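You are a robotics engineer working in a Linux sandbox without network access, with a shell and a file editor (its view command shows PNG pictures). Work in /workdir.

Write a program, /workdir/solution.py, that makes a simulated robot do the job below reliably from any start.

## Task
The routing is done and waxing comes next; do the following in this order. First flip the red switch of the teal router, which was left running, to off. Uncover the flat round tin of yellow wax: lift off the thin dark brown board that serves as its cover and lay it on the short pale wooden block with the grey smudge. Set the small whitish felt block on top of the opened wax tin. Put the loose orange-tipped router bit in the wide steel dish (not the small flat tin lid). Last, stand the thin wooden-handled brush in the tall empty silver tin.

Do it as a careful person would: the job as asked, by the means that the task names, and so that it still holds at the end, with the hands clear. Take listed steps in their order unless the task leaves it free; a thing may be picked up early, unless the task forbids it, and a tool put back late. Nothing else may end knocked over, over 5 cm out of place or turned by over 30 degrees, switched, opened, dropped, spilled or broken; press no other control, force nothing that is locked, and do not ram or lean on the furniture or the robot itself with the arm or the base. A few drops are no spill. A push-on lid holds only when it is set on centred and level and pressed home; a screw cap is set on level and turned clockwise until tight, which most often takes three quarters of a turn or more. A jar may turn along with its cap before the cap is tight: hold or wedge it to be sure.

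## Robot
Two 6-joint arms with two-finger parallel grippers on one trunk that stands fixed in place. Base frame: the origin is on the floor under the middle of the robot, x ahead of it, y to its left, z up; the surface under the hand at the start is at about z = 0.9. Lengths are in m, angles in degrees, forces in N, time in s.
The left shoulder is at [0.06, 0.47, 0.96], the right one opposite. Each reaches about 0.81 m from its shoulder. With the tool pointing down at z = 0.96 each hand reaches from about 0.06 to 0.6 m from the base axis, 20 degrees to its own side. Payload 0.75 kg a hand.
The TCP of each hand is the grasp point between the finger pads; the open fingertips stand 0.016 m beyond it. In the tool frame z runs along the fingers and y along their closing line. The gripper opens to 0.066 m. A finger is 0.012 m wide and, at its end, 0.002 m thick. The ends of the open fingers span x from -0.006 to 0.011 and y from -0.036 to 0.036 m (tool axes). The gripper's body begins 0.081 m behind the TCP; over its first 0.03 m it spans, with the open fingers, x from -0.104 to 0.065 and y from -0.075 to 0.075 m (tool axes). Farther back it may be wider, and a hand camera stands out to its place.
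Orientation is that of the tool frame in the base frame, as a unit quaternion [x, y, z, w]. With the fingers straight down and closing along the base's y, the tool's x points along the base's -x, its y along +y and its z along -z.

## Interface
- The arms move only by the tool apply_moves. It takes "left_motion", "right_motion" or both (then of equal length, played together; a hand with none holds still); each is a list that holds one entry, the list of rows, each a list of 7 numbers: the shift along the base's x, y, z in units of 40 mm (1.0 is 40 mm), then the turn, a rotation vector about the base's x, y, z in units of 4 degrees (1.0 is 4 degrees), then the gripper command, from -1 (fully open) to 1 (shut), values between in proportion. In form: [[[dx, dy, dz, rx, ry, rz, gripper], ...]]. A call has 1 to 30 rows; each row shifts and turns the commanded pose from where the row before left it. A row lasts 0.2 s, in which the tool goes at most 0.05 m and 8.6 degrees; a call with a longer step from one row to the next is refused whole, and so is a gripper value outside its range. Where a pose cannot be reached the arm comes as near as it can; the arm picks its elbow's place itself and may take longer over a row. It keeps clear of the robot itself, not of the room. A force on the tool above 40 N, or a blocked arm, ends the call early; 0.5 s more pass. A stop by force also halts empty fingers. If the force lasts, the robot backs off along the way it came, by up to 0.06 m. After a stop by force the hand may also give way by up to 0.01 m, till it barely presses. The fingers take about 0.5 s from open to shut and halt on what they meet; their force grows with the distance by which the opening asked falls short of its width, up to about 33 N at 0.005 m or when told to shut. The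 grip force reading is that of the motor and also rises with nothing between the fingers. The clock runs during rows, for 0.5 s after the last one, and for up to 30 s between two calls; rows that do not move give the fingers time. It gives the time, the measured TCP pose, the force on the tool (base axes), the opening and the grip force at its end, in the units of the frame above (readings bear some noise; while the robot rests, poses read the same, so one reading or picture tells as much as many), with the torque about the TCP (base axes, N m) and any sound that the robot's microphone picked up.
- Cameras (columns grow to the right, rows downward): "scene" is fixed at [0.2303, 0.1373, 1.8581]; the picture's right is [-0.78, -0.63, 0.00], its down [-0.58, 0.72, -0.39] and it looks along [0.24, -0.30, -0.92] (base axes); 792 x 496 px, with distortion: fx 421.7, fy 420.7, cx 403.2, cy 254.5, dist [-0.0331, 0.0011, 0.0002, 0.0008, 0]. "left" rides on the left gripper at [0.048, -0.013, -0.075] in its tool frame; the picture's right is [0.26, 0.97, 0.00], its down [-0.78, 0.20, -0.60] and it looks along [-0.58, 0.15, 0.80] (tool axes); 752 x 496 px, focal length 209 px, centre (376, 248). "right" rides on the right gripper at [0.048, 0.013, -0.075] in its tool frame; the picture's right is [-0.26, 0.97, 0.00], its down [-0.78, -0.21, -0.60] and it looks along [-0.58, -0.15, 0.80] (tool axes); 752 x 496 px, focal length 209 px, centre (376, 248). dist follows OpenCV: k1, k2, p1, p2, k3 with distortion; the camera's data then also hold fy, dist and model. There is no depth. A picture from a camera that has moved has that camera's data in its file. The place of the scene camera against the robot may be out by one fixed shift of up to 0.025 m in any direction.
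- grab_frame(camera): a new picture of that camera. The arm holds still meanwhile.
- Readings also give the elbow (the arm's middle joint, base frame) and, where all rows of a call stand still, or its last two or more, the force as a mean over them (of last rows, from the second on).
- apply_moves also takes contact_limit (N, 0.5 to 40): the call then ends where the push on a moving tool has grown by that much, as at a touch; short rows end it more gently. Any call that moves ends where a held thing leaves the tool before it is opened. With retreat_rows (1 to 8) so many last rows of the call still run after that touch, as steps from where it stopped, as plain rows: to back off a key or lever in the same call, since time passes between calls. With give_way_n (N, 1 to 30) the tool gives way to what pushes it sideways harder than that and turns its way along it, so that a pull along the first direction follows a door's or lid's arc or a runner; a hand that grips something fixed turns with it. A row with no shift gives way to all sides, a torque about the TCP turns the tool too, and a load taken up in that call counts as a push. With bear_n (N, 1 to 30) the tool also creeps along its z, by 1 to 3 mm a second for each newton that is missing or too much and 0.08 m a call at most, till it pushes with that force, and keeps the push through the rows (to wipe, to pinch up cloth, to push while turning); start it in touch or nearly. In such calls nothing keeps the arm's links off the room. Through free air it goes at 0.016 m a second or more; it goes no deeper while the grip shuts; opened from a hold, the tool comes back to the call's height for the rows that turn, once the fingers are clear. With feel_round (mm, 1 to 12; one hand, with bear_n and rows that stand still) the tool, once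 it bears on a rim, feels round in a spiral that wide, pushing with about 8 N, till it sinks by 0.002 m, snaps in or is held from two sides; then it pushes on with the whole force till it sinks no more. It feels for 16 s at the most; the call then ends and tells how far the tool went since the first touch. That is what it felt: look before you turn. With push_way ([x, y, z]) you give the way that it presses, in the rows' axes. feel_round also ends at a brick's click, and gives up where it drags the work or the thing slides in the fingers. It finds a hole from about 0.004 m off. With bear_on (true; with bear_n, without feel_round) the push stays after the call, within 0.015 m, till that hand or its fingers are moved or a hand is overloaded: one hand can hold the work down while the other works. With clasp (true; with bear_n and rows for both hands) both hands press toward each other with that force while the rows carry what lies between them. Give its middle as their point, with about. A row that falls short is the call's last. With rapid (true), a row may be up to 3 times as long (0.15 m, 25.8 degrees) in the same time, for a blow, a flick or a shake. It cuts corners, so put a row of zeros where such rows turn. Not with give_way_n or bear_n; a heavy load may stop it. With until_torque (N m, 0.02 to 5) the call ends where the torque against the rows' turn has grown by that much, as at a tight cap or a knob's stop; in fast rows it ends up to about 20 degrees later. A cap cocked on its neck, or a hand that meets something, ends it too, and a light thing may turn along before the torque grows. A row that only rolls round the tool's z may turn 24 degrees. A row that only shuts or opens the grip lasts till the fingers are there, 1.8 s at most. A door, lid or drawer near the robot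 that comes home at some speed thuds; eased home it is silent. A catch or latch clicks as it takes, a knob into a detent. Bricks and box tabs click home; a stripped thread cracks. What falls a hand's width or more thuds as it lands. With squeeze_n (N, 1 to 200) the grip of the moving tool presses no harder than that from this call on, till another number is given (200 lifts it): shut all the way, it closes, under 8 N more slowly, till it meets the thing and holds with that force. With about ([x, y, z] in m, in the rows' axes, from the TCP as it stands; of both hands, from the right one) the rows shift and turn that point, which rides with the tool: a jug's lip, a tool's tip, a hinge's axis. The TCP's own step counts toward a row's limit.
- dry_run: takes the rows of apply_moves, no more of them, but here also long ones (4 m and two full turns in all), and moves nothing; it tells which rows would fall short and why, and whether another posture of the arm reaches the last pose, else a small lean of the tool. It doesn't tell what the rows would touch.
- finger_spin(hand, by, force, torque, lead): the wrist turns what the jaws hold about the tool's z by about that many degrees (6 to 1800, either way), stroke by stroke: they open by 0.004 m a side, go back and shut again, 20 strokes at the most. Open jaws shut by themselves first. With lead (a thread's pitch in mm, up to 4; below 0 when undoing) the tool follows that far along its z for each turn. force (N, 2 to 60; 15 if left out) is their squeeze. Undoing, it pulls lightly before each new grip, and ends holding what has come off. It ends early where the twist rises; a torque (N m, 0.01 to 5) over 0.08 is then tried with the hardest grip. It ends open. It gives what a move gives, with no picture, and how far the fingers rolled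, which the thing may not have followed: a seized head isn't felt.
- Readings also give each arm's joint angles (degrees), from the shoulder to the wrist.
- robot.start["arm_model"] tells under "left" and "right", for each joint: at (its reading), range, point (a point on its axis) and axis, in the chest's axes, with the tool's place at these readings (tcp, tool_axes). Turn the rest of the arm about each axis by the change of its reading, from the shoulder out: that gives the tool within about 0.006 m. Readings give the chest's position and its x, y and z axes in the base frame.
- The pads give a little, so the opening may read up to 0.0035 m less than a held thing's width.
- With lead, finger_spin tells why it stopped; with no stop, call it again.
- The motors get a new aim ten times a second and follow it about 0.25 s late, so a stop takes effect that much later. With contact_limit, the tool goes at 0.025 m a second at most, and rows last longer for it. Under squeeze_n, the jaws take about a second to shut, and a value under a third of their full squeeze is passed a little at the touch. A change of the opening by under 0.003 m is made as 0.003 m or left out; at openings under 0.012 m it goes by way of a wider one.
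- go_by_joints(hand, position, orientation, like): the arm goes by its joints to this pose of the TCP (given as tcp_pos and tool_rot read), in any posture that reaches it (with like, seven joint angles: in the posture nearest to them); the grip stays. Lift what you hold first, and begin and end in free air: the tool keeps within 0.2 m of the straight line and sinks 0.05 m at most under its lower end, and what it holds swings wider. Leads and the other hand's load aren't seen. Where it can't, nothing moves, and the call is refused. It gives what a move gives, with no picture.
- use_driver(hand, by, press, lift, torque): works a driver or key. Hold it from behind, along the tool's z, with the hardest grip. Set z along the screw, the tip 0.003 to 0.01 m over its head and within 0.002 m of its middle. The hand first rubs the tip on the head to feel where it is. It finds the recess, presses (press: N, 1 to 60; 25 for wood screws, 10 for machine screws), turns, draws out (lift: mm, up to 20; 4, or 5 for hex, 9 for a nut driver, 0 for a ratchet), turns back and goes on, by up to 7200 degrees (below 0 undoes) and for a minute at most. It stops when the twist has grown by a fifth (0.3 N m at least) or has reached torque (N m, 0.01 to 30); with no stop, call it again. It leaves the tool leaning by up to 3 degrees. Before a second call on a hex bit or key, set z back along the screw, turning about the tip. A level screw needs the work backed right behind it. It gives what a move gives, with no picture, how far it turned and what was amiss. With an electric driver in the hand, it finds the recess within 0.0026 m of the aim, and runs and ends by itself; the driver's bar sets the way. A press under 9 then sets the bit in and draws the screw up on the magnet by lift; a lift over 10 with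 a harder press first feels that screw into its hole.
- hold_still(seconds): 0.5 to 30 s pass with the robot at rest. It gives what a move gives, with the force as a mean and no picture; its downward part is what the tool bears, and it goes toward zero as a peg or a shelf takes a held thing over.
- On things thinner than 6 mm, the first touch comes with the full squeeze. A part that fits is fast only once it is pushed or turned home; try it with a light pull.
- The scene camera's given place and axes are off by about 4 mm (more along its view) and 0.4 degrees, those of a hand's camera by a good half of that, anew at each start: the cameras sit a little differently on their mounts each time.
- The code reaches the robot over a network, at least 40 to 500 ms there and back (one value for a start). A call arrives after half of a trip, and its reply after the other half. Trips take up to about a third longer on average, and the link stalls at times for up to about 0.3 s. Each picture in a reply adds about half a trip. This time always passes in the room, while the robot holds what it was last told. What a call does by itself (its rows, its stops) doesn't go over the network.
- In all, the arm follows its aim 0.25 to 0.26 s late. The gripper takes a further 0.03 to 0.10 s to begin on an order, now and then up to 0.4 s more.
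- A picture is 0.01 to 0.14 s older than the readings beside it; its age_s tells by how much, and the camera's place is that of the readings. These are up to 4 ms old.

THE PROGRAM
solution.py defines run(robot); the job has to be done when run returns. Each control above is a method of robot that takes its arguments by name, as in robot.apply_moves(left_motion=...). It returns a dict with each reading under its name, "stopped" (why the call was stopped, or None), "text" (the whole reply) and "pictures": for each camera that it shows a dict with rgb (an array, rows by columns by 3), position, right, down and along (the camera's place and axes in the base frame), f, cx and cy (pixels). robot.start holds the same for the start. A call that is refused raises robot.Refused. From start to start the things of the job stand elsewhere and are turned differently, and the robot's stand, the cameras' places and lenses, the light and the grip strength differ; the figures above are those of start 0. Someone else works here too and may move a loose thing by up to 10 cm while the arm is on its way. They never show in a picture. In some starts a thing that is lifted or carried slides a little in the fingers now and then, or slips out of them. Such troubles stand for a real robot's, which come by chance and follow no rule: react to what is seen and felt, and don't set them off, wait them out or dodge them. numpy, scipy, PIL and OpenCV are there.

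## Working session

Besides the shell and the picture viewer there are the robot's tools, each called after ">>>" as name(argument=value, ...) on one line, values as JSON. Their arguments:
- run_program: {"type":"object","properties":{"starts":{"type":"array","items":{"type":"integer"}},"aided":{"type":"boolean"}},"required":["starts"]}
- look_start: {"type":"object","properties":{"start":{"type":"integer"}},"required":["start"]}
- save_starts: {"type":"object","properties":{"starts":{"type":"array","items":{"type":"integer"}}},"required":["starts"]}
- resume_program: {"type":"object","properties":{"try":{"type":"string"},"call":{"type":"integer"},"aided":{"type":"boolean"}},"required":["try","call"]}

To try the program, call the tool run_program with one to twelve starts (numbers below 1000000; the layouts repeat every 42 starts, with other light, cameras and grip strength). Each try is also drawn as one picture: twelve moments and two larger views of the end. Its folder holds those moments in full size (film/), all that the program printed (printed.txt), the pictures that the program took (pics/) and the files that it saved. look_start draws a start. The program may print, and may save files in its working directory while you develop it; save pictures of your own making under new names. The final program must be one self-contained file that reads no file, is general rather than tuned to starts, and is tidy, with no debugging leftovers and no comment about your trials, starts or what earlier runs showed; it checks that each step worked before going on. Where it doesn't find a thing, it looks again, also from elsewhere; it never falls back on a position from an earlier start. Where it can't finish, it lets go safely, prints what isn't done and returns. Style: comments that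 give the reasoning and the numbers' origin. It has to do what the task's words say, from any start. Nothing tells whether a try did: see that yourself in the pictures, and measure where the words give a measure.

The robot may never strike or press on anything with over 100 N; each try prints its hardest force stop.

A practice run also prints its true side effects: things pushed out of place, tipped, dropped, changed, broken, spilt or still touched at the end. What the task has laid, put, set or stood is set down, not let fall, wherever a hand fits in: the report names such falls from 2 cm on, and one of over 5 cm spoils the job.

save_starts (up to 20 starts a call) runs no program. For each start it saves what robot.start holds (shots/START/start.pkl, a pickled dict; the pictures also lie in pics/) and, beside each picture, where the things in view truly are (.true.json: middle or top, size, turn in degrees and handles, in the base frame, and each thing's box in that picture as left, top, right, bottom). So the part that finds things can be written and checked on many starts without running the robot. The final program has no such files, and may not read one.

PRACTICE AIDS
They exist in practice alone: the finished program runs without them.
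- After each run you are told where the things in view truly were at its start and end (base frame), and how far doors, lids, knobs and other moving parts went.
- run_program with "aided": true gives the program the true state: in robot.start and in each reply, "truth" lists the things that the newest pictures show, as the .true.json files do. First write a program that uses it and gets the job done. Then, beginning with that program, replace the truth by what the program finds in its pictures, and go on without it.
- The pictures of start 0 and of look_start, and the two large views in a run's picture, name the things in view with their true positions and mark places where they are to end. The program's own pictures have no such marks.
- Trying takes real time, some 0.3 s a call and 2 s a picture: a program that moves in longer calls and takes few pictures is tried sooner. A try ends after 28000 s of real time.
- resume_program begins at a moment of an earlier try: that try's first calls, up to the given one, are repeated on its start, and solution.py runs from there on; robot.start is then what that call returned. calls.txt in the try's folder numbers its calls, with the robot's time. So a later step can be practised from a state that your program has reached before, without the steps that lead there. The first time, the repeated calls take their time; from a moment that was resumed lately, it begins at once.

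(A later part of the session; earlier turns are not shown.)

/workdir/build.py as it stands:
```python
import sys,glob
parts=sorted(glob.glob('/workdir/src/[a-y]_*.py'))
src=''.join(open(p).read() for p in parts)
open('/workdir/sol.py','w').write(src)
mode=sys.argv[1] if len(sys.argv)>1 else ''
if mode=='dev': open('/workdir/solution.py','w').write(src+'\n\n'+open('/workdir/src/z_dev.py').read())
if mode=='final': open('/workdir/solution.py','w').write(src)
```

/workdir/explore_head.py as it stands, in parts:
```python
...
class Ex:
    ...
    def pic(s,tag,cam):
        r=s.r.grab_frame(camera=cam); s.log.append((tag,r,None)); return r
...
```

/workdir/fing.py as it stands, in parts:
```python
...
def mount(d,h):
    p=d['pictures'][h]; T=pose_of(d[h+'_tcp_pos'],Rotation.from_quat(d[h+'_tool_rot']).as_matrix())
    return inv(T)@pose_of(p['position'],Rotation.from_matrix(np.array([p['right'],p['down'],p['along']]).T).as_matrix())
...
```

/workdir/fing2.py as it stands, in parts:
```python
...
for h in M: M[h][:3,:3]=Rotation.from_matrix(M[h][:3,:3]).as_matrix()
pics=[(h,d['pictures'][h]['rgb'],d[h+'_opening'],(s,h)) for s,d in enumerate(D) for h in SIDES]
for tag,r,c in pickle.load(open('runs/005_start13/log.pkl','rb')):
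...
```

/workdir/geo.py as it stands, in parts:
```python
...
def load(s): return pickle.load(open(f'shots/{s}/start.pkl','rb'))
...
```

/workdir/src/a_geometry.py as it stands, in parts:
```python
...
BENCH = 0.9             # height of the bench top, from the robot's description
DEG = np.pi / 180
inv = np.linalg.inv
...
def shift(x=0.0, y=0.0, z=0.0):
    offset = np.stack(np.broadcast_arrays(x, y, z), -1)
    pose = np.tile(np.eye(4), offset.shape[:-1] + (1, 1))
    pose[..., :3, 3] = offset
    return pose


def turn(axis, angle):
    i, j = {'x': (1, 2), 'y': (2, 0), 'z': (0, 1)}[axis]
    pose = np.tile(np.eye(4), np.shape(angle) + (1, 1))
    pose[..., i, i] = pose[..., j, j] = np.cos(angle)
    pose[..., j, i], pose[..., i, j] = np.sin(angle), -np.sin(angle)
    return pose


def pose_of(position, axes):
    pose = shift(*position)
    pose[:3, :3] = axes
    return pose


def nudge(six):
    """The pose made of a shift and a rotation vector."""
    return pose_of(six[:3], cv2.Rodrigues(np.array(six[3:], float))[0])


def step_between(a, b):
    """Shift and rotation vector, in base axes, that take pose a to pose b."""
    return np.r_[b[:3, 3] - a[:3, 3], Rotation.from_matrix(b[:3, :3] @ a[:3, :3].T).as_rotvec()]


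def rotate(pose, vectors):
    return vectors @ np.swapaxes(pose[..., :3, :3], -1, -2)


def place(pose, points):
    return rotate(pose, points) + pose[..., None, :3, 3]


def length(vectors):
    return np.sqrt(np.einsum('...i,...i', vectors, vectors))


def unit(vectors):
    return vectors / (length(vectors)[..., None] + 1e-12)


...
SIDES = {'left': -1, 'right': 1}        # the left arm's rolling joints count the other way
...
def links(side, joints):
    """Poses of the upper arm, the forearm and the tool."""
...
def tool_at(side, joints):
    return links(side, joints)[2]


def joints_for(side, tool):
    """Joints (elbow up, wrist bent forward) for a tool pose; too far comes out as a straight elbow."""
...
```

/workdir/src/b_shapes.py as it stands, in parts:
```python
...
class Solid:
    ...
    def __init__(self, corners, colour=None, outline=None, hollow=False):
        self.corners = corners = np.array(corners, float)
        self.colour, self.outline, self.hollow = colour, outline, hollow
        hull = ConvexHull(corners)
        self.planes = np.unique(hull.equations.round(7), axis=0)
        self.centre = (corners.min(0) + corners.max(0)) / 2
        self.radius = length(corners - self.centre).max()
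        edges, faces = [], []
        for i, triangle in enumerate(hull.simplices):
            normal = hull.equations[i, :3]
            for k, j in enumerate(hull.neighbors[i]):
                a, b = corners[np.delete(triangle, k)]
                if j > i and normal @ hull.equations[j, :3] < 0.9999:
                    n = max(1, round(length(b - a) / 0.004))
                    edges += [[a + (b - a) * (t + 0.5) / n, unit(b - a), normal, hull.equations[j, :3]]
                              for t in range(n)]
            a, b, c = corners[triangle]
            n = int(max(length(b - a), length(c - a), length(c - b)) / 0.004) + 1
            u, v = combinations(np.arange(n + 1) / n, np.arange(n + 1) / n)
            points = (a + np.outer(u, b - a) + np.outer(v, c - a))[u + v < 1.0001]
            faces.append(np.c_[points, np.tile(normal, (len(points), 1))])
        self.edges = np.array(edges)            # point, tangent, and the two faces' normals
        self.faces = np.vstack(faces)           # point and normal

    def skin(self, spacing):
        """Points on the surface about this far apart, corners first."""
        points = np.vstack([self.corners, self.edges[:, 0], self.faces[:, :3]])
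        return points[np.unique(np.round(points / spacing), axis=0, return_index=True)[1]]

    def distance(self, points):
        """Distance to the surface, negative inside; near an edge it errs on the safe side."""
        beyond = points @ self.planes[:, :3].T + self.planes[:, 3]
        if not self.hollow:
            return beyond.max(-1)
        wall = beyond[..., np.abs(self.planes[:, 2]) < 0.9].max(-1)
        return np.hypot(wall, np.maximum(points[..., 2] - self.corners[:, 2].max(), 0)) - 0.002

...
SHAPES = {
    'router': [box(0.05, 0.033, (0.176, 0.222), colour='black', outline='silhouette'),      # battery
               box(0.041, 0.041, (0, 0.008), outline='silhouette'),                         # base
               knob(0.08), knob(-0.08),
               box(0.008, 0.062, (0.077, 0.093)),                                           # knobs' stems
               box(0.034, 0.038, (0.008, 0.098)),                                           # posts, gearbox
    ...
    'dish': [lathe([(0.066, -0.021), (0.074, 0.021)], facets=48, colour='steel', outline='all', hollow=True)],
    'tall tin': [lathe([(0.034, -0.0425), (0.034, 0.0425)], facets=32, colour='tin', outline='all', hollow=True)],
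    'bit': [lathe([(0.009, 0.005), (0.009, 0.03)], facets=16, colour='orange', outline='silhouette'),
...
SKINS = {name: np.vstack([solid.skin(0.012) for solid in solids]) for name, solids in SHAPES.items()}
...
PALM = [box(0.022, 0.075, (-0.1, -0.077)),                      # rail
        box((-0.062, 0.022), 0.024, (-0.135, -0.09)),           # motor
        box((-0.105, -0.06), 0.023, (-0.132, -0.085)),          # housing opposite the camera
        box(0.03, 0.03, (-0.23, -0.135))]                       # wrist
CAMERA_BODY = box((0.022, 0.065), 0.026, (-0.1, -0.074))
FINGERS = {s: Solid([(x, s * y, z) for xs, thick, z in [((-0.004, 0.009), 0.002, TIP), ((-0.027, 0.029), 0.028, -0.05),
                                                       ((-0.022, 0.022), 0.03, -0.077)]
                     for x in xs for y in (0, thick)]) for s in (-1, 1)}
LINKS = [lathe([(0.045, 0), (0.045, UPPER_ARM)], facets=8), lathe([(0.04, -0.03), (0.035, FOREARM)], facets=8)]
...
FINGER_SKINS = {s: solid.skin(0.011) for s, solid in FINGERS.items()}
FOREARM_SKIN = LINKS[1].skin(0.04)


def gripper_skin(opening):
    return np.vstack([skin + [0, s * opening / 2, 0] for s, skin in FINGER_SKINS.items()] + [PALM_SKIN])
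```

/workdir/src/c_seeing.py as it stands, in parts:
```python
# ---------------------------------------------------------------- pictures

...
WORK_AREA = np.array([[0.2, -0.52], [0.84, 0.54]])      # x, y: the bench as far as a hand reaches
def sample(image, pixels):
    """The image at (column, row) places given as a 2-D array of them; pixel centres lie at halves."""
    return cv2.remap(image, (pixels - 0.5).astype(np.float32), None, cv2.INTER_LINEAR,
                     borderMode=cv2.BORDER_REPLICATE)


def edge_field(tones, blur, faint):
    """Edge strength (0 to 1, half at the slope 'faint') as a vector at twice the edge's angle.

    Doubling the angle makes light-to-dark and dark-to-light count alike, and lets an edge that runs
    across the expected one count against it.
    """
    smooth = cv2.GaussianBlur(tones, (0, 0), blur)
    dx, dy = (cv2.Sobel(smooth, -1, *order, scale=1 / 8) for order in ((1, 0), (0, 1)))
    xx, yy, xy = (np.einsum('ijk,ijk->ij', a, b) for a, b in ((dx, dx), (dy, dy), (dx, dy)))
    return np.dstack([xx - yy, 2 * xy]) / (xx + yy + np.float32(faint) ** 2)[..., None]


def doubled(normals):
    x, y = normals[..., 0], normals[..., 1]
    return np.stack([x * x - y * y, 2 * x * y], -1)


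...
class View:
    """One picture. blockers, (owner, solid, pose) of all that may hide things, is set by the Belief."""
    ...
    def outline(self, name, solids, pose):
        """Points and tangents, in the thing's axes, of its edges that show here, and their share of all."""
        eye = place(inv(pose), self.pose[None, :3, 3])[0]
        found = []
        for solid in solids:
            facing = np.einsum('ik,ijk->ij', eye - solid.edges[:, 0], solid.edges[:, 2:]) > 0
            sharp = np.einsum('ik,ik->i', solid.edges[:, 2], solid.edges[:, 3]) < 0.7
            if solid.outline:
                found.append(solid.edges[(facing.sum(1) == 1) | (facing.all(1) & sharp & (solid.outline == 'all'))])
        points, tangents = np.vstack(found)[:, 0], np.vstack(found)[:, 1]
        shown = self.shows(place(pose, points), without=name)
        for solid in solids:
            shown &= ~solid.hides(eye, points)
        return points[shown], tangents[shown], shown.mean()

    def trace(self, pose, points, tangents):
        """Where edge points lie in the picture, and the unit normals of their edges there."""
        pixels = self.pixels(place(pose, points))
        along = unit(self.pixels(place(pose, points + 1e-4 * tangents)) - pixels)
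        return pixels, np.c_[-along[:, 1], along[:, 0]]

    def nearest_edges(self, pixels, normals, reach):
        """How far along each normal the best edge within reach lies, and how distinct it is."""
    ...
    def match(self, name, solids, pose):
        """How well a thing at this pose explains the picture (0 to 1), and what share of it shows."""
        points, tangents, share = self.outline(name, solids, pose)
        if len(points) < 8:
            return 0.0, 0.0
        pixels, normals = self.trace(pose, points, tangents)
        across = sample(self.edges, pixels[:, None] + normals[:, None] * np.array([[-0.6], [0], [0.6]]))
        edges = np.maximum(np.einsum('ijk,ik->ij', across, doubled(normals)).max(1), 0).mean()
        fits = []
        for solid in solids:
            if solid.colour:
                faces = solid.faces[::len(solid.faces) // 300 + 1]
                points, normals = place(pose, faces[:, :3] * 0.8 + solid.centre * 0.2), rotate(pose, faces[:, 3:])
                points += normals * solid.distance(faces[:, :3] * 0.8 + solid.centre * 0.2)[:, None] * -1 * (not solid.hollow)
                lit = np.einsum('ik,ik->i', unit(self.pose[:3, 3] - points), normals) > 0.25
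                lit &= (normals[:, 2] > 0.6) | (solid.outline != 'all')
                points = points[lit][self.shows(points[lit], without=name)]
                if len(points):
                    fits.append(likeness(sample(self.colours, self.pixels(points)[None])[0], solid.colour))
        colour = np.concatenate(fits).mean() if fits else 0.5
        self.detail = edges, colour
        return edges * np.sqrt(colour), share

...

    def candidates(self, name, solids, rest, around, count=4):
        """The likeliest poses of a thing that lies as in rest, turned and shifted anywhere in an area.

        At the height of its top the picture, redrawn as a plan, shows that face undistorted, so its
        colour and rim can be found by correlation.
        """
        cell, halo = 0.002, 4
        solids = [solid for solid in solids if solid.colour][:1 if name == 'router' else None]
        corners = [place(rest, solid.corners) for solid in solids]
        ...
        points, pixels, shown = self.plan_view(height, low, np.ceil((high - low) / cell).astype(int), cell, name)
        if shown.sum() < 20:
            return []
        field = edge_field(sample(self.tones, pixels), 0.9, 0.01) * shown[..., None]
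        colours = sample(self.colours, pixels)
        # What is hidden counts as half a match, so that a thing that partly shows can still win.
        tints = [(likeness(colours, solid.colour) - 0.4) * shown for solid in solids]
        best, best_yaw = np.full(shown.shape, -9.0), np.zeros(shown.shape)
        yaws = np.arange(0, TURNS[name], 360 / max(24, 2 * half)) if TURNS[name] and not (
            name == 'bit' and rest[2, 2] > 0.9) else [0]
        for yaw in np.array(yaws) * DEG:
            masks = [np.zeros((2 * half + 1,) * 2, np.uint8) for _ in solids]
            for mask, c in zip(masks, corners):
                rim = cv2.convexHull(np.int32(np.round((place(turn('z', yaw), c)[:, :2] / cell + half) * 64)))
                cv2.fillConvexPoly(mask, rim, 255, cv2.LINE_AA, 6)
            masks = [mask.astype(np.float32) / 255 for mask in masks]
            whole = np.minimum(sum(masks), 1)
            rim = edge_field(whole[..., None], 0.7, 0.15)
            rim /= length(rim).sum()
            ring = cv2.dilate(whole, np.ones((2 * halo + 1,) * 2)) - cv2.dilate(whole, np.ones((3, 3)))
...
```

View /workdir/v/z.png

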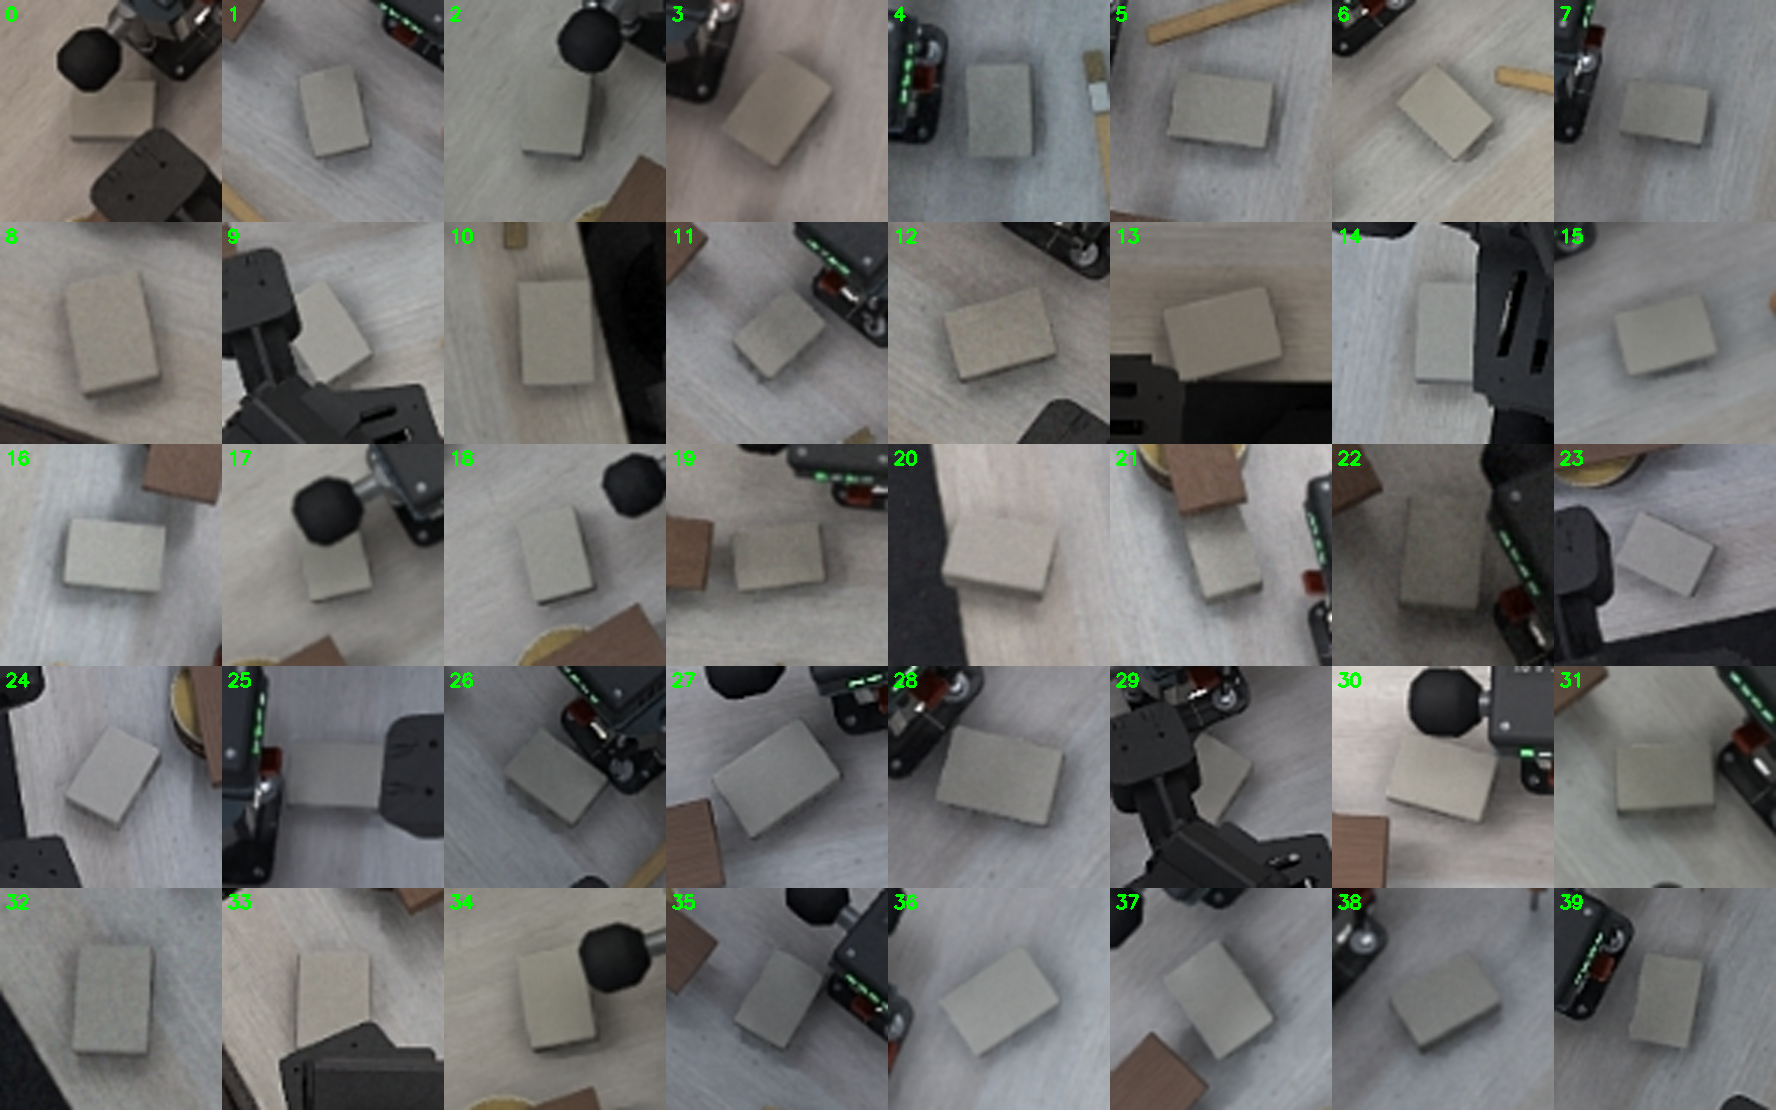

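```bash
cd /workdir; python3 - <<'E'
import re
p='src/b_shapes.py'; s=open(p).read()
s=s.replace("""        self.faces = np.vstack(faces)           # point and normal
""","""        self.faces = np.vstack(faces)           # point and normal
        # Spots for judging the colour keep away from the faces' rims, where pixels are mixed.
        points, normals = np.split(self.faces[::len(self.faces) // 400 + 1], 2, axis=1)
        outward = points - self.centre
        self.spots = points - 0.25 * (outward - normals * dot(outward, normals)[:, None]), normals
""")
s=s.replace("""def gripper_skin(opening):""","""# A finger's outline as its own camera sees it (outer ridge, tip, inner edge), fitted to pictures.
FINGER_OUTLINE = np.array([[0.0178, 0.0237, -0.0334], [0.0075, 0.001, 0.0181],
                           [-0.0024, 0.0004, 0.0167], [-0.0254, 0.0066, -0.0495]])


def finger_edges(opening):
    \"\"\"Points and tangents along both fingers' outlines.\"\"\"
    lines = [(a + t * (b - a) + [0, opening / 2, 0], unit(b - a)) for a, b, count in
             zip(FINGER_OUTLINE, FINGER_OUTLINE[1:], (14, 3, 14)) for t in (np.arange(count) + 0.7) / (count + 0.7)]
    return np.vstack([lines, np.multiply(lines, [1, -1, 1])]).transpose(1, 0, 2)


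def gripper_skin(opening):""")
s=s.replace("FOREARM_SKIN = LINKS[1].skin(0.04)\n\n\n","FOREARM_SKIN = LINKS[1].skin(0.04)\n")
open(p,'w').write(s)
p='src/a_geometry.py'; s=open(p).read()
s=s.replace("""def length(vectors):
    return np.sqrt(np.einsum('...i,...i', vectors, vectors))
""","""def dot(a, b):
    return np.einsum('...i,...i', a, b)


def length(vectors):
    return np.sqrt(dot(vectors, vectors))
""")
open(p,'w').write(s)
p='src/c_seeing.py'; s=open(p).read()
a=s.index("                faces = solid.faces[::len"); b=s.index("                lit &= (normals")
s=s[:a]+"""                points, normals = place(pose, solid.spots[0]), rotate(pose, solid.spots[1])
                lit = dot(unit(self.pose[:3, 3] - points), normals) > 0.25
"""+s[b:]
s=s.replace("np.einsum('ijk,ijk->ij', a, b)","dot(a, b)").replace("np.einsum('ik,ijk->ij', eye - solid.edges[:, 0], solid.edges[:, 2:])","dot(eye - solid.edges[:, :1], solid.edges[:, 2:])").replace("np.einsum('ik,ik->i', solid.edges[:, 2], solid.edges[:, 3])","dot(solid.edges[:, 2], solid.edges[:, 3])").replace("np.einsum('ijk,ik->ij', across, doubled(normals))","dot(across, doubled(normals)[:, None])")
s=s.replace("def candidates(self, name, solids, rest, around, count=4):","def candidates(self, name, solids, rest, span, around, count=4):")
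a=s.index("        yaws = np.arange(0, TURNS"); b=s.index("            masks = [np.zeros")
s=s[:a]+"        for yaw in np.arange(-span, span + 1, 180 / max(12, half)) * DEG:\n"+s[b:]
open(p,'w').write(s)
E
cat > src/d_belief.py <<'E'
# ---------------------------------------------------------------- what the robot believes

def resting(name, on=BENCH, lean=np.eye(4)):
    """The pose, over the origin, of a thing that rests in this attitude on a surface this high."""
    return shift(z=on - rotate(lean, SKINS[name])[:, 2].min()) @ lean


WAX_TOP, BLOCK_TOP = BENCH + 0.03, BENCH + 0.02
# How each thing may rest: (pose, how many degrees it may be turned either way, what it lies on).
# The router is only looked for with its switch towards the robot, where a hand can work it.
RESTS = {
    'router': [(resting('router'), 60, None)],
    'board': [(resting('board', WAX_TOP), 90, 'wax tin'), (resting('board', BLOCK_TOP), 90, 'block'),
              (resting('board'), 90, None)],
    'wax tin': [(resting('wax tin'), 0, None)],
    'block': [(resting('block'), 90, None)],
    'dish': [(resting('dish'), 0, None)],
    'tall tin': [(resting('tall tin'), 0, None)],
    'bit': [(resting('bit'), 0, None), (resting('bit', lean=turn('y', 90 * DEG)), 180, None)],
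    'brush': [(resting('brush'), 180, None)],
    'felt': [(resting('felt'), 90, None), (resting('felt', WAX_TOP), 90, 'wax tin')],
}
FOUND, STILL_THERE = 0.42, 0.3      # least match (View.match) for a new find, and for a thing where expected

# Spreads (x, y, z, then turns about them). The cameras' and joints' come from the robot's
# description and from fits of calibration pictures: the wrist's readings are the worst.
SCENE_SPREAD = [0.014] * 3 + [0.5 * DEG] * 3
MOUNT_SPREAD = [0.0015, 0.0015, 0.003] + [0.3 * DEG] * 3
ARM_SPREAD = [0.7 * DEG] * 3 + [2.5 * DEG] * 3 + [0.003] * 3        # six joints, then the whole arm's shift
ARM_DRIFT = [0.1 * DEG] * 3 + [0.35 * DEG] * 3 + [0.0007] * 3       # their change with a new posture
RESTING_SPREAD = [0.004, 0.004, 0.0004, 0.2 * DEG, 0.2 * DEG, 6 * DEG]
RESTING_DRIFT = [0.0004, 0.0004, 0, 0, 0, 0.2 * DEG]


def bend(pose, six):
    """The pose shifted and turned about its own origin; the inverse of step_between."""
    return shift(*(pose[:3, 3] + six[:3])) @ nudge(np.r_[0, 0, 0, six[3:]]) @ pose_of(np.zeros(3), pose[:3, :3])


def camera_pose(picture):
    axes = Rotation.from_matrix(np.array([picture['right'], picture['down'], picture['along']]).T)
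    return pose_of(picture['position'], axes.as_matrix())


def read_tool(reply, side):
    return pose_of(reply[side + '_tcp_pos'], Rotation.from_quat(reply[side + '_tool_rot']).as_matrix())


class Belief:
    """Poses of cameras and things and the errors of the arms' readings, with their joint covariance."""

    def __init__(self, start):
        self.random = np.random.default_rng(0)
        self.slots, size = {}, 0
        for item in ['scene', 'left camera', 'right camera', *SIDES, *SHAPES]:
            self.slots[item] = slice(size, size + (9 if item in SIDES else 6))
            size = self.slots[item].stop
        self.covariance, self.no_change = np.zeros((size, size)), np.zeros(size)
        self.poses = {'scene': camera_pose(start['pictures']['scene'])}     # in the holder's axes, if held
        self.holder = {}
        self.shapes = {name: list(solids) for name, solids in SHAPES.items()}
        self.missing = set()            # things that were not where they were last seen
        self.errors = {side: np.zeros(9) for side in SIDES}
        self.joints, self.opening = {}, {}
        self.read(start)
        self.last_look = dict(self.joints)
        self.forget('scene', SCENE_SPREAD)
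        for side in SIDES:
            self.poses[side + ' camera'] = inv(read_tool(start, side)) @ camera_pose(start['pictures'][side])
            self.holder[side + ' camera'] = side
            self.forget(side + ' camera', MOUNT_SPREAD)
            self.forget(side, ARM_SPREAD)

    def read(self, reply):
        """Take in the arms' readings; the tool's pose is given finer than the joints' angles."""
        for side in SIDES:
            self.joints[side] = joints_for(side, read_tool(reply, side))
            self.opening[side] = reply[side + '_opening']

    def true_joints(self, side):
        return self.joints[side] + self.errors[side][:6]

    def where(self, item, change=None):
        """The pose of a thing, a camera or (by its side) a tool in the base frame."""
        change = self.no_change if change is None else change
        own = change[self.slots[item]]
        if item in SIDES:
            return shift(*(self.errors[item] + own)[6:]) @ tool_at(item, self.true_joints(item) + own[:6])
        pose = bend(self.poses[item], own)
        return self.where(self.holder[item], change) @ pose if item in self.holder else pose

    def things(self):
        return [name for name in SHAPES if name in self.poses]

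    def knows(self, name):
        return name in self.poses and name not in self.missing

    def doubt(self, item, spread):
        self.covariance[self.slots[item], self.slots[item]] += np.diag(np.square(spread))

    def forget(self, item, spread):
        self.covariance[self.slots[item]] = self.covariance[:, self.slots[item]] = 0
        self.doubt(item, spread)

    def put(self, name, pose, spread, holder=None):
        """Start afresh with a thing at this pose, free or in a hand."""
        self.holder.pop(name, None)
        self.missing.discard(name)
        self.poses[name] = inv(self.where(holder)) @ pose if holder else pose
        if holder:
            self.holder[name] = holder
        self.forget(name, spread)

    def blockers(self, change=None):
        bodies = [(name, solid, self.where(name, change)) for name in self.things() if name not in self.missing
                  for solid in self.shapes[name]]
        for side in SIDES:
            tool = self.where(side, change)
            bodies += [(side, FINGERS[s], tool @ shift(y=s * self.opening[side] / 2)) for s in FINGERS]
            bodies += [(side, solid, tool) for solid in PALM]
            bodies += [(side + ' camera', CAMERA_BODY, tool)]
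            bodies += [(side, solid, pose) for solid, pose in zip(LINKS, links(side, self.true_joints(side)))]
        return bodies

    def aim(self, view, change):
        """Bring the view's camera pose and blockers in line with this change of the state."""
        view.pose = self.where(view.camera, change)
        view.blockers = [body for body in self.blockers(change) if body[0] != view.camera]

    def slopes(self, item):
        """How the item's pose (six numbers) follows each number of the state."""
        slopes, pose = np.zeros((6, len(self.no_change))), self.where(item)
        for owner in filter(None, (item, self.holder.get(item))):
            for i in range(self.slots[owner].start, self.slots[owner].stop):
                slopes[:, i] = step_between(pose, self.where(item, np.eye(len(self.no_change))[i] * 1e-5)) / 1e-5
        return slopes

    def predict(self, view, outlines, slopes, change):
        """The outlines' pixels and normals, the pixels' slopes by the state, and each point's weight."""
        view.pose = self.where(view.camera, change)
        parts = []
        for item, (points, tangents) in outlines.items():
            pose = self.where(item, change)
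            pixels, normals = view.trace(pose, points, tangents)
            points = place(pose, points)
            by_point = np.stack([view.pixels(points + step) - pixels for step in np.eye(3) * 1e-5], -1) / 1e-5
            by_item, by_camera = (np.concatenate([by_point, np.cross((points - origin[:3, 3])[:, None], by_point)], -1)
                                  for origin in (pose, view.pose))
            # An edge is good to 0.4 px and its model to 0.4 mm. Points on one thing share such errors,
            # so they never count for more than 20 independent ones.
            error = np.hypot(0.4, 0.0004 * view.focal[0] / length(points - view.pose[:3, 3]))
            parts.append((pixels, normals, by_item @ slopes[item] - by_camera @ slopes[view.camera],
                          min(1, 20 / len(points)) / error ** 2))
        return [np.concatenate(part) for part in zip(*parts)]

    def roughly(self, view, outlines, slopes, covariance, change):
        """Where edges may lie many pixels off, draw states at random and home in on the best ones."""
        pixels, normals, by_state, weights = self.predict(view, outlines, slopes, change)
        some = slice(None, None, len(pixels) // 300 + 1)
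        pixels, normals, by_state, weights = pixels[some], normals[some], by_state[some], weights[some]
        values, vectors = np.linalg.eigh(covariance)
        root = vectors * np.sqrt(np.maximum(values, 0))
        _, sizes, ways = np.linalg.svd(np.einsum('ij,ijk->ik', normals, by_state) @ root, full_matrices=False)
        sizes = sizes / np.sqrt(len(pixels))
        if sizes[0] < 1:
            return change
        root = root @ ways[sizes > 0.5].T        # only the ways of erring that show as half a pixel or more
        moves = (by_state @ root).astype(np.float32)
        mean, spread = np.zeros(root.shape[1]), np.eye(root.shape[1]) * 1.3
        for blur in (2.5, 2.0, 1.5, 1.0):
            field = cv2.GaussianBlur(view.edges, (0, 0), blur)
            draws = mean + self.random.standard_normal((2500, len(mean))) @ spread
            found = sample(field, pixels + np.einsum('ijk,lk->lij', moves, draws.astype(np.float32), optimize=True))
            score = dot(found, doubled(normals)) @ weights / weights.sum() - 0.002 * dot(draws, draws)
            best = draws[np.argsort(-score)[:25]]
            mean = best[0]
            spread = np.linalg.cholesky((best - mean).T @ (best - mean) / 50 + 0.003 * np.eye(len(mean))).T
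        return change + root @ mean

    def fit(self, view, outlines, covariance, change, search=True):
        """The change of the state that lays the outlines on the picture's edges, and the new covariance."""
        outlines = {item: outline for item, outline in outlines.items() if len(outline[0]) >= 8}
        if not outlines:
            return change, covariance
        slopes = {item: self.slopes(item) for item in [view.camera, *outlines]}
        if search:
            change = self.roughly(view, outlines, slopes, covariance, change)
        for reach in (4, 3, 2, 2, 1.5):
            pixels, normals, by_state, weights = self.predict(view, outlines, slopes, change)
            off, distinct = view.nearest_edges(pixels, normals, reach)
            by_state = np.einsum('ij,ijk->ik', normals, by_state)
            wanted, left = off + by_state @ change, off * 0.5
            for _ in range(3):      # edges that the rest disagree with lose their say
                say = weights * distinct / (1 + (left / (0.4 * reach)) ** 2)
                after = np.linalg.solve(np.eye(len(change)) + covariance @ (by_state.T * say) @ by_state, covariance)
                change = after @ (by_state.T @ (say * wanted))
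                left = wanted - by_state @ change
        return change, (after + after.T) / 2

    def commit(self, view, change, covariance):
        self.covariance = covariance
        for side in SIDES:
            self.errors[side] = self.errors[side] + change[self.slots[side]]
        self.poses = {item: bend(pose, change[self.slots[item]]) for item, pose in self.poses.items()}
        self.aim(view, None)

    def outlines(self, view, names, change):
        self.aim(view, change)
        return {name: view.outline(name, self.shapes[name], self.where(name, change))[:2] for name in names}

    def plausible(self, name, pose, support):
        """A thing lies on its support, and not inside another thing."""
        if support and self.knows(support) and length((self.where(support) - pose)[:2, 3]) > 0.075:
            return False
        others = [other for other in self.things() if other != name and self.knows(other) and other not in self.holder]
        return all(solid.distance(place(inv(self.where(other)) @ pose, SKINS[name])).min() > -0.007
                   for other in others for solid in self.shapes[other])

    def search(self, view, name, around, change):
        """The best match of a thing anywhere in an area (lowest and highest x, y), and its pose."""
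        best, before = (0.0, None), self.poses.get(name)
        alone = np.zeros_like(self.covariance)
        alone[self.slots[name], self.slots[name]] = np.diag(np.square(RESTING_SPREAD))
        view.pose, camera = self.where(view.camera, change), view.camera
        self.poses['fixed'], self.slots['fixed'], view.camera = view.pose, self.slots['scene'], 'fixed'
        for rest, span, support in RESTS[name][:None if before is not None else 1]:
            for pose in view.candidates(name, self.shapes[name], rest, span, around):
                if self.plausible(name, pose, support):
                    self.poses[name] = pose
                    outline = view.outline(name, self.shapes[name], pose)[:2]
                    pose = self.where(name, self.fit(view, {name: outline}, alone, self.no_change, False)[0])
                    match, share = view.match(name, self.shapes[name], pose)
                    self.log.append((name, pose, match, share, getattr(view, 'detail', None)))
                    # A glimpse proves less than a full view: a few edges match anywhere by chance.
                    best = max(best, (match * min(1, 0.4 + share) * (share > 0.25), pose), key=lambda pair: pair[0])
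        view.camera = camera
        del self.poses['fixed'], self.slots['fixed']
        self.poses.pop(name, None)
        if before is not None:
            self.poses[name] = before
        return best

    def observe(self, camera, picture):
        """Learn from a picture. Returns the view and the things that it shows where they now are."""
        self.log = []
        if camera in SIDES:
            self.doubt(camera, np.multiply(ARM_DRIFT, min(1, 0.2 + length(self.joints[camera] - self.last_look[camera]))))
            self.last_look[camera] = self.joints[camera]
        item = camera + ' camera' if camera in SIDES else camera
        view = View(picture, self.where(item), [body for body in self.blockers() if body[0] != item])
        view.camera = item
        if camera in SIDES and self.opening[camera] > 0.06:
            self.commit(view, *self.fit(view, {camera: finger_edges(self.opening[camera])}, self.covariance, self.no_change))
        known = [name for name in self.things() if name not in self.missing]
        for name in known:
            self.doubt(name, RESTING_DRIFT)
        change, _ = self.fit(view, self.outlines(view, known, None), self.covariance, self.no_change)
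        self.aim(view, change)
        seen = []
        for name in SHAPES:
            match, share = view.match(name, self.shapes[name], self.where(name, change)) if name in known else (0, 1)
            self.log.append((name, None, match, share, getattr(view, 'detail', None)))
            if match >= STILL_THERE and share > 0.15:
                seen.append(name)
            elif share > 0.3 and name not in self.holder:
                # The wax tin is told from the dish of yellow glue by lying under the board at first.
                near = name if name in known or name == 'wax tin' and name in self.poses else 'board' if name == 'wax tin' else None
                if near and near not in self.poses:
                    continue
                reach = 0.14 if near == name else 0.04
                around = self.where(near)[:2, 3] + [[-reach], [reach]] if near else WORK_AREA
                match, pose = self.search(view, name, around, change)
                if match >= FOUND:
                    self.put(name, pose, np.multiply(RESTING_SPREAD, [10, 10, 1, 1, 1, 1]))
                    change[self.slots[name]] = 0
                    seen.append(name)
                elif name in known:
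                    self.missing.add(name)
                self.aim(view, change)
        self.commit(view, *self.fit(view, self.outlines(view, seen, change), self.covariance, change, False))
        return view, seen


E
cat > tp.py <<'E'
import sys,json,time,pickle,numpy as np,cv2
from sol import *
from geo import load
np.set_printoptions(precision=2,suppress=True,linewidth=220)
TN={'router':'plunge router','board':'walnut scrap','wax tin':'open wax tin','block':'maple offcut','dish':'steel parts dish','tall tin':'brush tin','bit':'widest router bit','brush':'glue brush','felt':'hard felt block'}
def truth(s):
    D={}
    for c in('left','right','scene'):
        for x in json.load(open(f'shots/{s}/pics/000_{c}.true.json'))['things']: D[x['name']]=x
    return tposes(D.values())
def tposes(L):
    D={x['name']:x for x in L}; T={}
    for n,t in TN.items():
        if t in D:
            x=D[t]; T[n]=shift(*x['centre'])@turn('z',x['yaw']*DEG)
            if n=='router': T[n]=shift(*x['centre'][:2],BENCH)@turn('z',(x['yaw']+90)*DEG)
    if 'router' not in T and 'blue-banded battery' in D: x=D['blue-banded battery']; T['router']=shift(*x['centre'][:2],BENCH)@turn('z',(x['yaw']+90)*DEG)
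    return T
def draw(B,view,pic,seen=(),sc=1):
    im=cv2.resize(np.ascontiguousarray(pic['rgb'][:,:,::-1]),None,fx=sc,fy=sc,interpolation=cv2.INTER_CUBIC)
    for n in B.things():
        P,T,sh=view.outline(n,B.shapes[n],B.where(n))
        col=(0,0,255) if n in B.missing else (0,255,0) if n in seen else (0,255,255)
        for q in view.pixels(place(B.where(n),P))*sc: cv2.circle(im,(int(q[0]),int(q[1])),0,col,1)
    return im
def yawerr(n,A,Bt):
    if n in('wax tin','dish','tall tin','bit'): return 0
    e=(np.arctan2(A[1,0],A[0,0])-np.arctan2(Bt[1,0],Bt[0,0]))/DEG; m=360 if n in('brush','router') else 180
    return (e+m/2)%m-m/2
if __name__=='__main__':
    TR={};FA={}
    for s in eval(sys.argv[1]):
        d=load(s); T=truth(s); t=time.time(); B=Belief(d); view,seen=B.observe('scene',d['pictures']['scene']); t=time.time()-t
        off=np.median([B.where(n)[:2,3]-T[n][:2,3] for n in seen if n in T],0)
        o=f'{s:2d} {t:.1f}s off {off*1e3}'
        for n in SHAPES:
            if n not in T: continue
            if n not in seen: o+=f' MISS {n}'
            else:
                e=length(B.where(n)[:2,3]-T[n][:2,3]-off)*1e3; y=yawerr(n,B.where(n),T[n])
                if e>8 or abs(y)>5: o+=f' BAD {n} {e:.0f} {y:.0f}'
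            good=[(m,sh,*de) for nn,p,m,sh,de in B.log if nn==n and p is not None and length(p[:2,3]-T[n][:2,3]-off)<.01 and abs(yawerr(n,p,T[n]))<10]
            bad=[(m*min(1,.4+sh),sh,*de,*p[:2,3],s) for nn,p,m,sh,de in B.log if nn==n and p is not None and sh>.25 and not(length(p[:2,3]-T[n][:2,3]-off)<.01 and abs(yawerr(n,p,T[n]))<10)]
            if good: TR.setdefault(n,[]).append((*max(good),s))
            if bad: FA.setdefault(n,[]).append(max(bad))
        print(o,flush=True); cv2.imwrite(f'v/s{s}.png',draw(B,view,d['pictures']['scene'],seen))
    for n in SHAPES:
        a=np.array(sorted(TR.get(n,[]))); b=np.array(sorted(FA.get(n,[]))[::-1]); print(n,len(a),'median',np.median(a,0),'\n  worst',*a[:4],'\n  false',*b[:4])
E
python3 build.py; OMP_NUM_THREADS=1 python3 tp.py "range(40)"
```

```text
 0 5.5s off [-9.75  8.55] MISS wax tin MISS block MISS dish MISS tall tin MISS bit MISS felt
 1 5.7s off [-10.46  13.95] MISS wax tin MISS block MISS dish MISS tall tin MISS bit MISS brush MISS felt
 2 5.5s off [-26.3   -8.16] MISS router MISS wax tin MISS block MISS dish MISS tall tin MISS bit MISS brush MISS felt
 3 5.4s off [  7.23 -13.17] MISS router MISS wax tin MISS block MISS dish MISS tall tin MISS bit BAD felt 145 18
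 4 5.5s off [192.06 114.71] MISS router BAD board 202 0 MISS wax tin MISS block MISS dish MISS tall tin BAD bit 202 0 MISS brush MISS felt
 5 5.7s off [16.03  6.36] MISS wax tin MISS block MISS dish MISS tall tin MISS bit MISS felt
 6 5.7s off [ 6.12 11.8 ] MISS wax tin MISS dish MISS tall tin MISS bit MISS felt
 7 5.7s off [-15.36 -11.94] MISS router MISS wax tin MISS block MISS dish MISS tall tin MISS bit MISS brush MISS felt
 8 6.2s off [ 4.66 -7.99] MISS wax tin MISS block MISS dish MISS tall tin MISS bit MISS brush MISS felt
 9 6.2s off [  3.7  -15.38] MISS router MISS wax tin MISS block MISS dish MISS tall tin MISS bit MISS brush MISS felt
10 6.6s off [ -3.35 -11.25] MISS wax tin MISS block MISS dish MISS tall tin MISS bit MISS brush MISS felt
11 6.5s off [-5.28  1.06] MISS wax tin MISS dish MISS bit MISS felt
12 6.9s off [19.42 12.34] MISS router MISS wax tin MISS block MISS dish MISS tall tin MISS bit MISS brush MISS felt
13 6.3s off [20.67  8.44] MISS router MISS wax tin MISS dish MISS tall tin MISS bit MISS felt
14 6.2s off [-12.1   14.61] MISS router MISS wax tin MISS block MISS dish MISS tall tin MISS bit MISS brush MISS felt
15 6.7s off [ -2.21 -15.32] MISS wax tin MISS dish MISS tall tin MISS bit MISS brush MISS felt
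16 6.2s off [-10.59 -11.39] BAD board 11 0 MISS wax tin MISS block MISS dish MISS bit MISS brush MISS felt
17 5.9s off [-15.08  -4.79] MISS router MISS wax tin MISS block MISS dish MISS tall tin MISS bit MISS brush MISS felt
18 6.1s off [-8.68 27.07] MISS router MISS wax tin BAD block 11 -0 MISS dish MISS tall tin MISS bit MISS felt
19 6.2s off [14.59  1.75] MISS wax tin MISS block MISS dish MISS bit MISS brush BAD felt 388 -15
20 6.1s off [ 6.52 20.39] MISS wax tin MISS block MISS dish MISS tall tin MISS bit MISS brush MISS felt
21 6.0s off [12.52  9.27] MISS router MISS wax tin BAD block 3 -7 MISS dish MISS tall tin MISS bit MISS brush MISS felt
22 6.0s off [-4.17 -8.73] MISS router MISS wax tin MISS block MISS dish MISS tall tin MISS bit MISS felt
23 5.9s off [-8.59  4.14] MISS router MISS wax tin MISS block MISS dish BAD tall tin 14 0 MISS bit MISS felt
24 5.9s off [-17.4    0.64] MISS router MISS wax tin MISS block MISS dish MISS tall tin MISS bit MISS brush MISS felt
25 5.9s off [ -7.37 -18.96] MISS router MISS wax tin MISS dish MISS tall tin MISS bit MISS brush MISS felt
26 6.3s off [-16.39   1.01] MISS wax tin MISS block MISS dish MISS tall tin MISS bit MISS felt
27 5.8s off [-8.36 16.68] MISS router MISS wax tin MISS block MISS dish MISS tall tin MISS bit MISS brush MISS felt
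28 6.1s off [-8.69 15.52] MISS router MISS wax tin MISS block MISS dish MISS tall tin MISS bit MISS brush MISS felt
29 6.6s off [-6.12 -6.95] MISS wax tin MISS block MISS dish MISS tall tin BAD bit 306 0 MISS felt
30 6.3s off [18.87  1.4 ] MISS wax tin MISS block MISS dish MISS bit MISS felt
31 6.1s off [ -9.3  -11.43] MISS router MISS wax tin MISS dish MISS tall tin MISS bit MISS brush MISS felt
32 5.9s off [-20.74  -0.01] MISS router MISS wax tin MISS block MISS dish MISS tall tin MISS bit MISS brush MISS felt
33 5.9s off [14.34  5.77] MISS router MISS wax tin MISS block MISS dish MISS tall tin MISS bit MISS brush MISS felt
34 5.7s off [-18.25   9.15] MISS wax tin MISS dish MISS tall tin MISS bit MISS felt
35 5.8s off [ 1.82 -0.43] MISS router MISS wax tin MISS dish MISS tall tin MISS bit MISS brush MISS felt
36 6.0s off [-17.6   -4.11] MISS wax tin BAD block 3 -7 MISS dish MISS tall tin MISS bit MISS brush MISS felt
37 6.3s off [-27.03   3.14] MISS wax tin MISS block MISS dish MISS tall tin MISS bit MISS brush MISS felt
38 6.1s off [1.97 7.94] MISS router MISS wax tin BAD block 12 -0 MISS dish MISS tall tin MISS bit MISS felt
39 6.0s off [ 8.03 12.21] MISS router MISS wax tin MISS block MISS dish MISS tall tin MISS bit MISS brush MISS felt
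router 17 median [ 0.62  0.79  0.84  0.54 16.  ] 
  worst [ 0.28  0.75  0.43  0.42 22.  ] [ 0.41  0.79  0.57  0.51 32.  ] [ 0.56  0.71  0.8   0.5  10.  ] [ 0.59  0.78  0.84  0.5  29.  ] 
  false [ 0.33  0.72  0.48  0.49  0.52 -0.08  2.  ] [ 0.32  0.75  0.47  0.47  0.56 -0.08  3.  ] [ 0.29  0.76  0.42  0.5   0.55 -0.07 22.  ] [ 0.29  0.7   0.44  0.44  0.57  0.09 21.  ]
board 38 median [ 0.86  1.    0.88  0.97 20.5 ] 
  worst [ 0.66  1.    0.69  0.93 13.  ] [0.69 0.81 0.79 0.78 0.  ] [ 0.81  1.    0.85  0.91 22.  ] [0.81 0.77 0.85 0.91 9.  ] 
  false [0.87 1.   0.88 0.96 0.53 0.25 4.  ] [ 0.63  1.    0.64  0.97  0.4   0.21 16.  ] [0.55 1.   0.62 0.79 0.45 0.19 0.  ] [ 0.51  1.    0.55  0.85  0.45  0.24 27.  ]
wax tin 0 median nan 
  worst 
  false [ 0.17  0.48  0.4   0.24  0.51  0.27 13.  ] [ 0.12  0.41  0.26  0.32  0.46  0.28 34.  ] [ 0.1   0.37  0.21  0.41  0.48  0.21 18.  ] [ 0.08  0.33  0.19  0.29  0.42  0.19 23.  ]
block 10 median [ 0.6   1.    0.65  0.87 23.  ] 
  worst [ 0.43  1.    0.47  0.84 36.  ] [ 0.44  1.    0.48  0.85 13.  ] [ 0.45  1.    0.49  0.85 21.  ] [ 0.56  1.    0.59  0.89 31.  ] 
  false [ 0.65  1.    0.69  0.88  0.67  0.28 18.  ] [ 0.64  1.    0.69  0.87  0.65  0.33 38.  ] [0.4  0.8  0.51 0.59 0.76 0.46 1.  ] [ 0.38  1.    0.43  0.79  0.7   0.31 28.  ]
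dish 0 median nan 
  worst 
  false [ 0.22  0.9   0.27  0.7   0.46  0.06 14.  ] [ 0.2   1.    0.24  0.75  0.63  0.47 18.  ] [ 0.19  1.    0.22  0.78  0.52 -0.31 38.  ] [ 0.19  1.    0.22  0.78  0.63  0.45 23.  ]
tall tin 5 median [ 0.5   1.    0.54  0.82 16.  ] 
  worst [ 0.32  1.    0.36  0.76 13.  ] [ 0.48  1.    0.53  0.81 11.  ] [ 0.5   1.    0.54  0.86 16.  ] [ 0.52  1.    0.57  0.83 19.  ] 
  false [ 0.58  1.    0.65  0.78  0.67 -0.17 23.  ] [ 0.39  1.    0.45  0.78  0.61 -0.29 35.  ] [ 0.39  1.    0.45  0.75  0.64 -0.31  1.  ] [ 0.36  1.    0.39  0.84  0.57  0.1  34.  ]
bit 0 median nan 
  worst 
  false [ 0.45  0.76  0.51  0.78  0.7   0.12 29.  ] [0.43 0.7  0.51 0.72 0.79 0.14 4.  ] [ 0.42  0.76  0.51  0.66  0.74  0.14 14.  ] [0.42 0.76 0.52 0.64 0.79 0.06 7.  ]
brush 14 median [ 0.77  0.92  0.84  0.87 20.  ] 
  worst [ 0.63  0.93  0.75  0.71 13.  ] [ 0.65  0.39  0.89  0.53 26.  ] [ 0.68  0.92  0.86  0.63 38.  ] [0.7  0.91 0.84 0.71 5.  ] 
  false [ 0.58  0.79  0.75  0.58  0.42 -0.07  5.  ] [ 0.56  0.92  0.69  0.66  0.4  -0.06  6.  ] [ 0.51  0.84  0.73  0.5   0.32 -0.03 11.  ] [ 0.51  0.91  0.68  0.57  0.42 -0.08 22.  ]
felt 0 median nan 
  worst 
  false [ 0.49  0.96  0.6   0.67  0.33 -0.05  3.  ] [ 0.47  1.    0.56  0.69  0.38 -0.23 19.  ] [ 0.35  1.    0.48  0.53  0.73  0.31 28.  ] [ 0.34  1.    0.45  0.56  0.67  0.23 17.  ]
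numpy/_core/fromnumeric.py:3860: RuntimeWarning: Mean of empty slice.
  return _methods._mean(a, axis=axis, dtype=dtype,
numpy/_core/_methods.py:144: RuntimeWarning: invalid value encountered in scalar divide
  ret = ret.dtype.type(ret / rcount)
```

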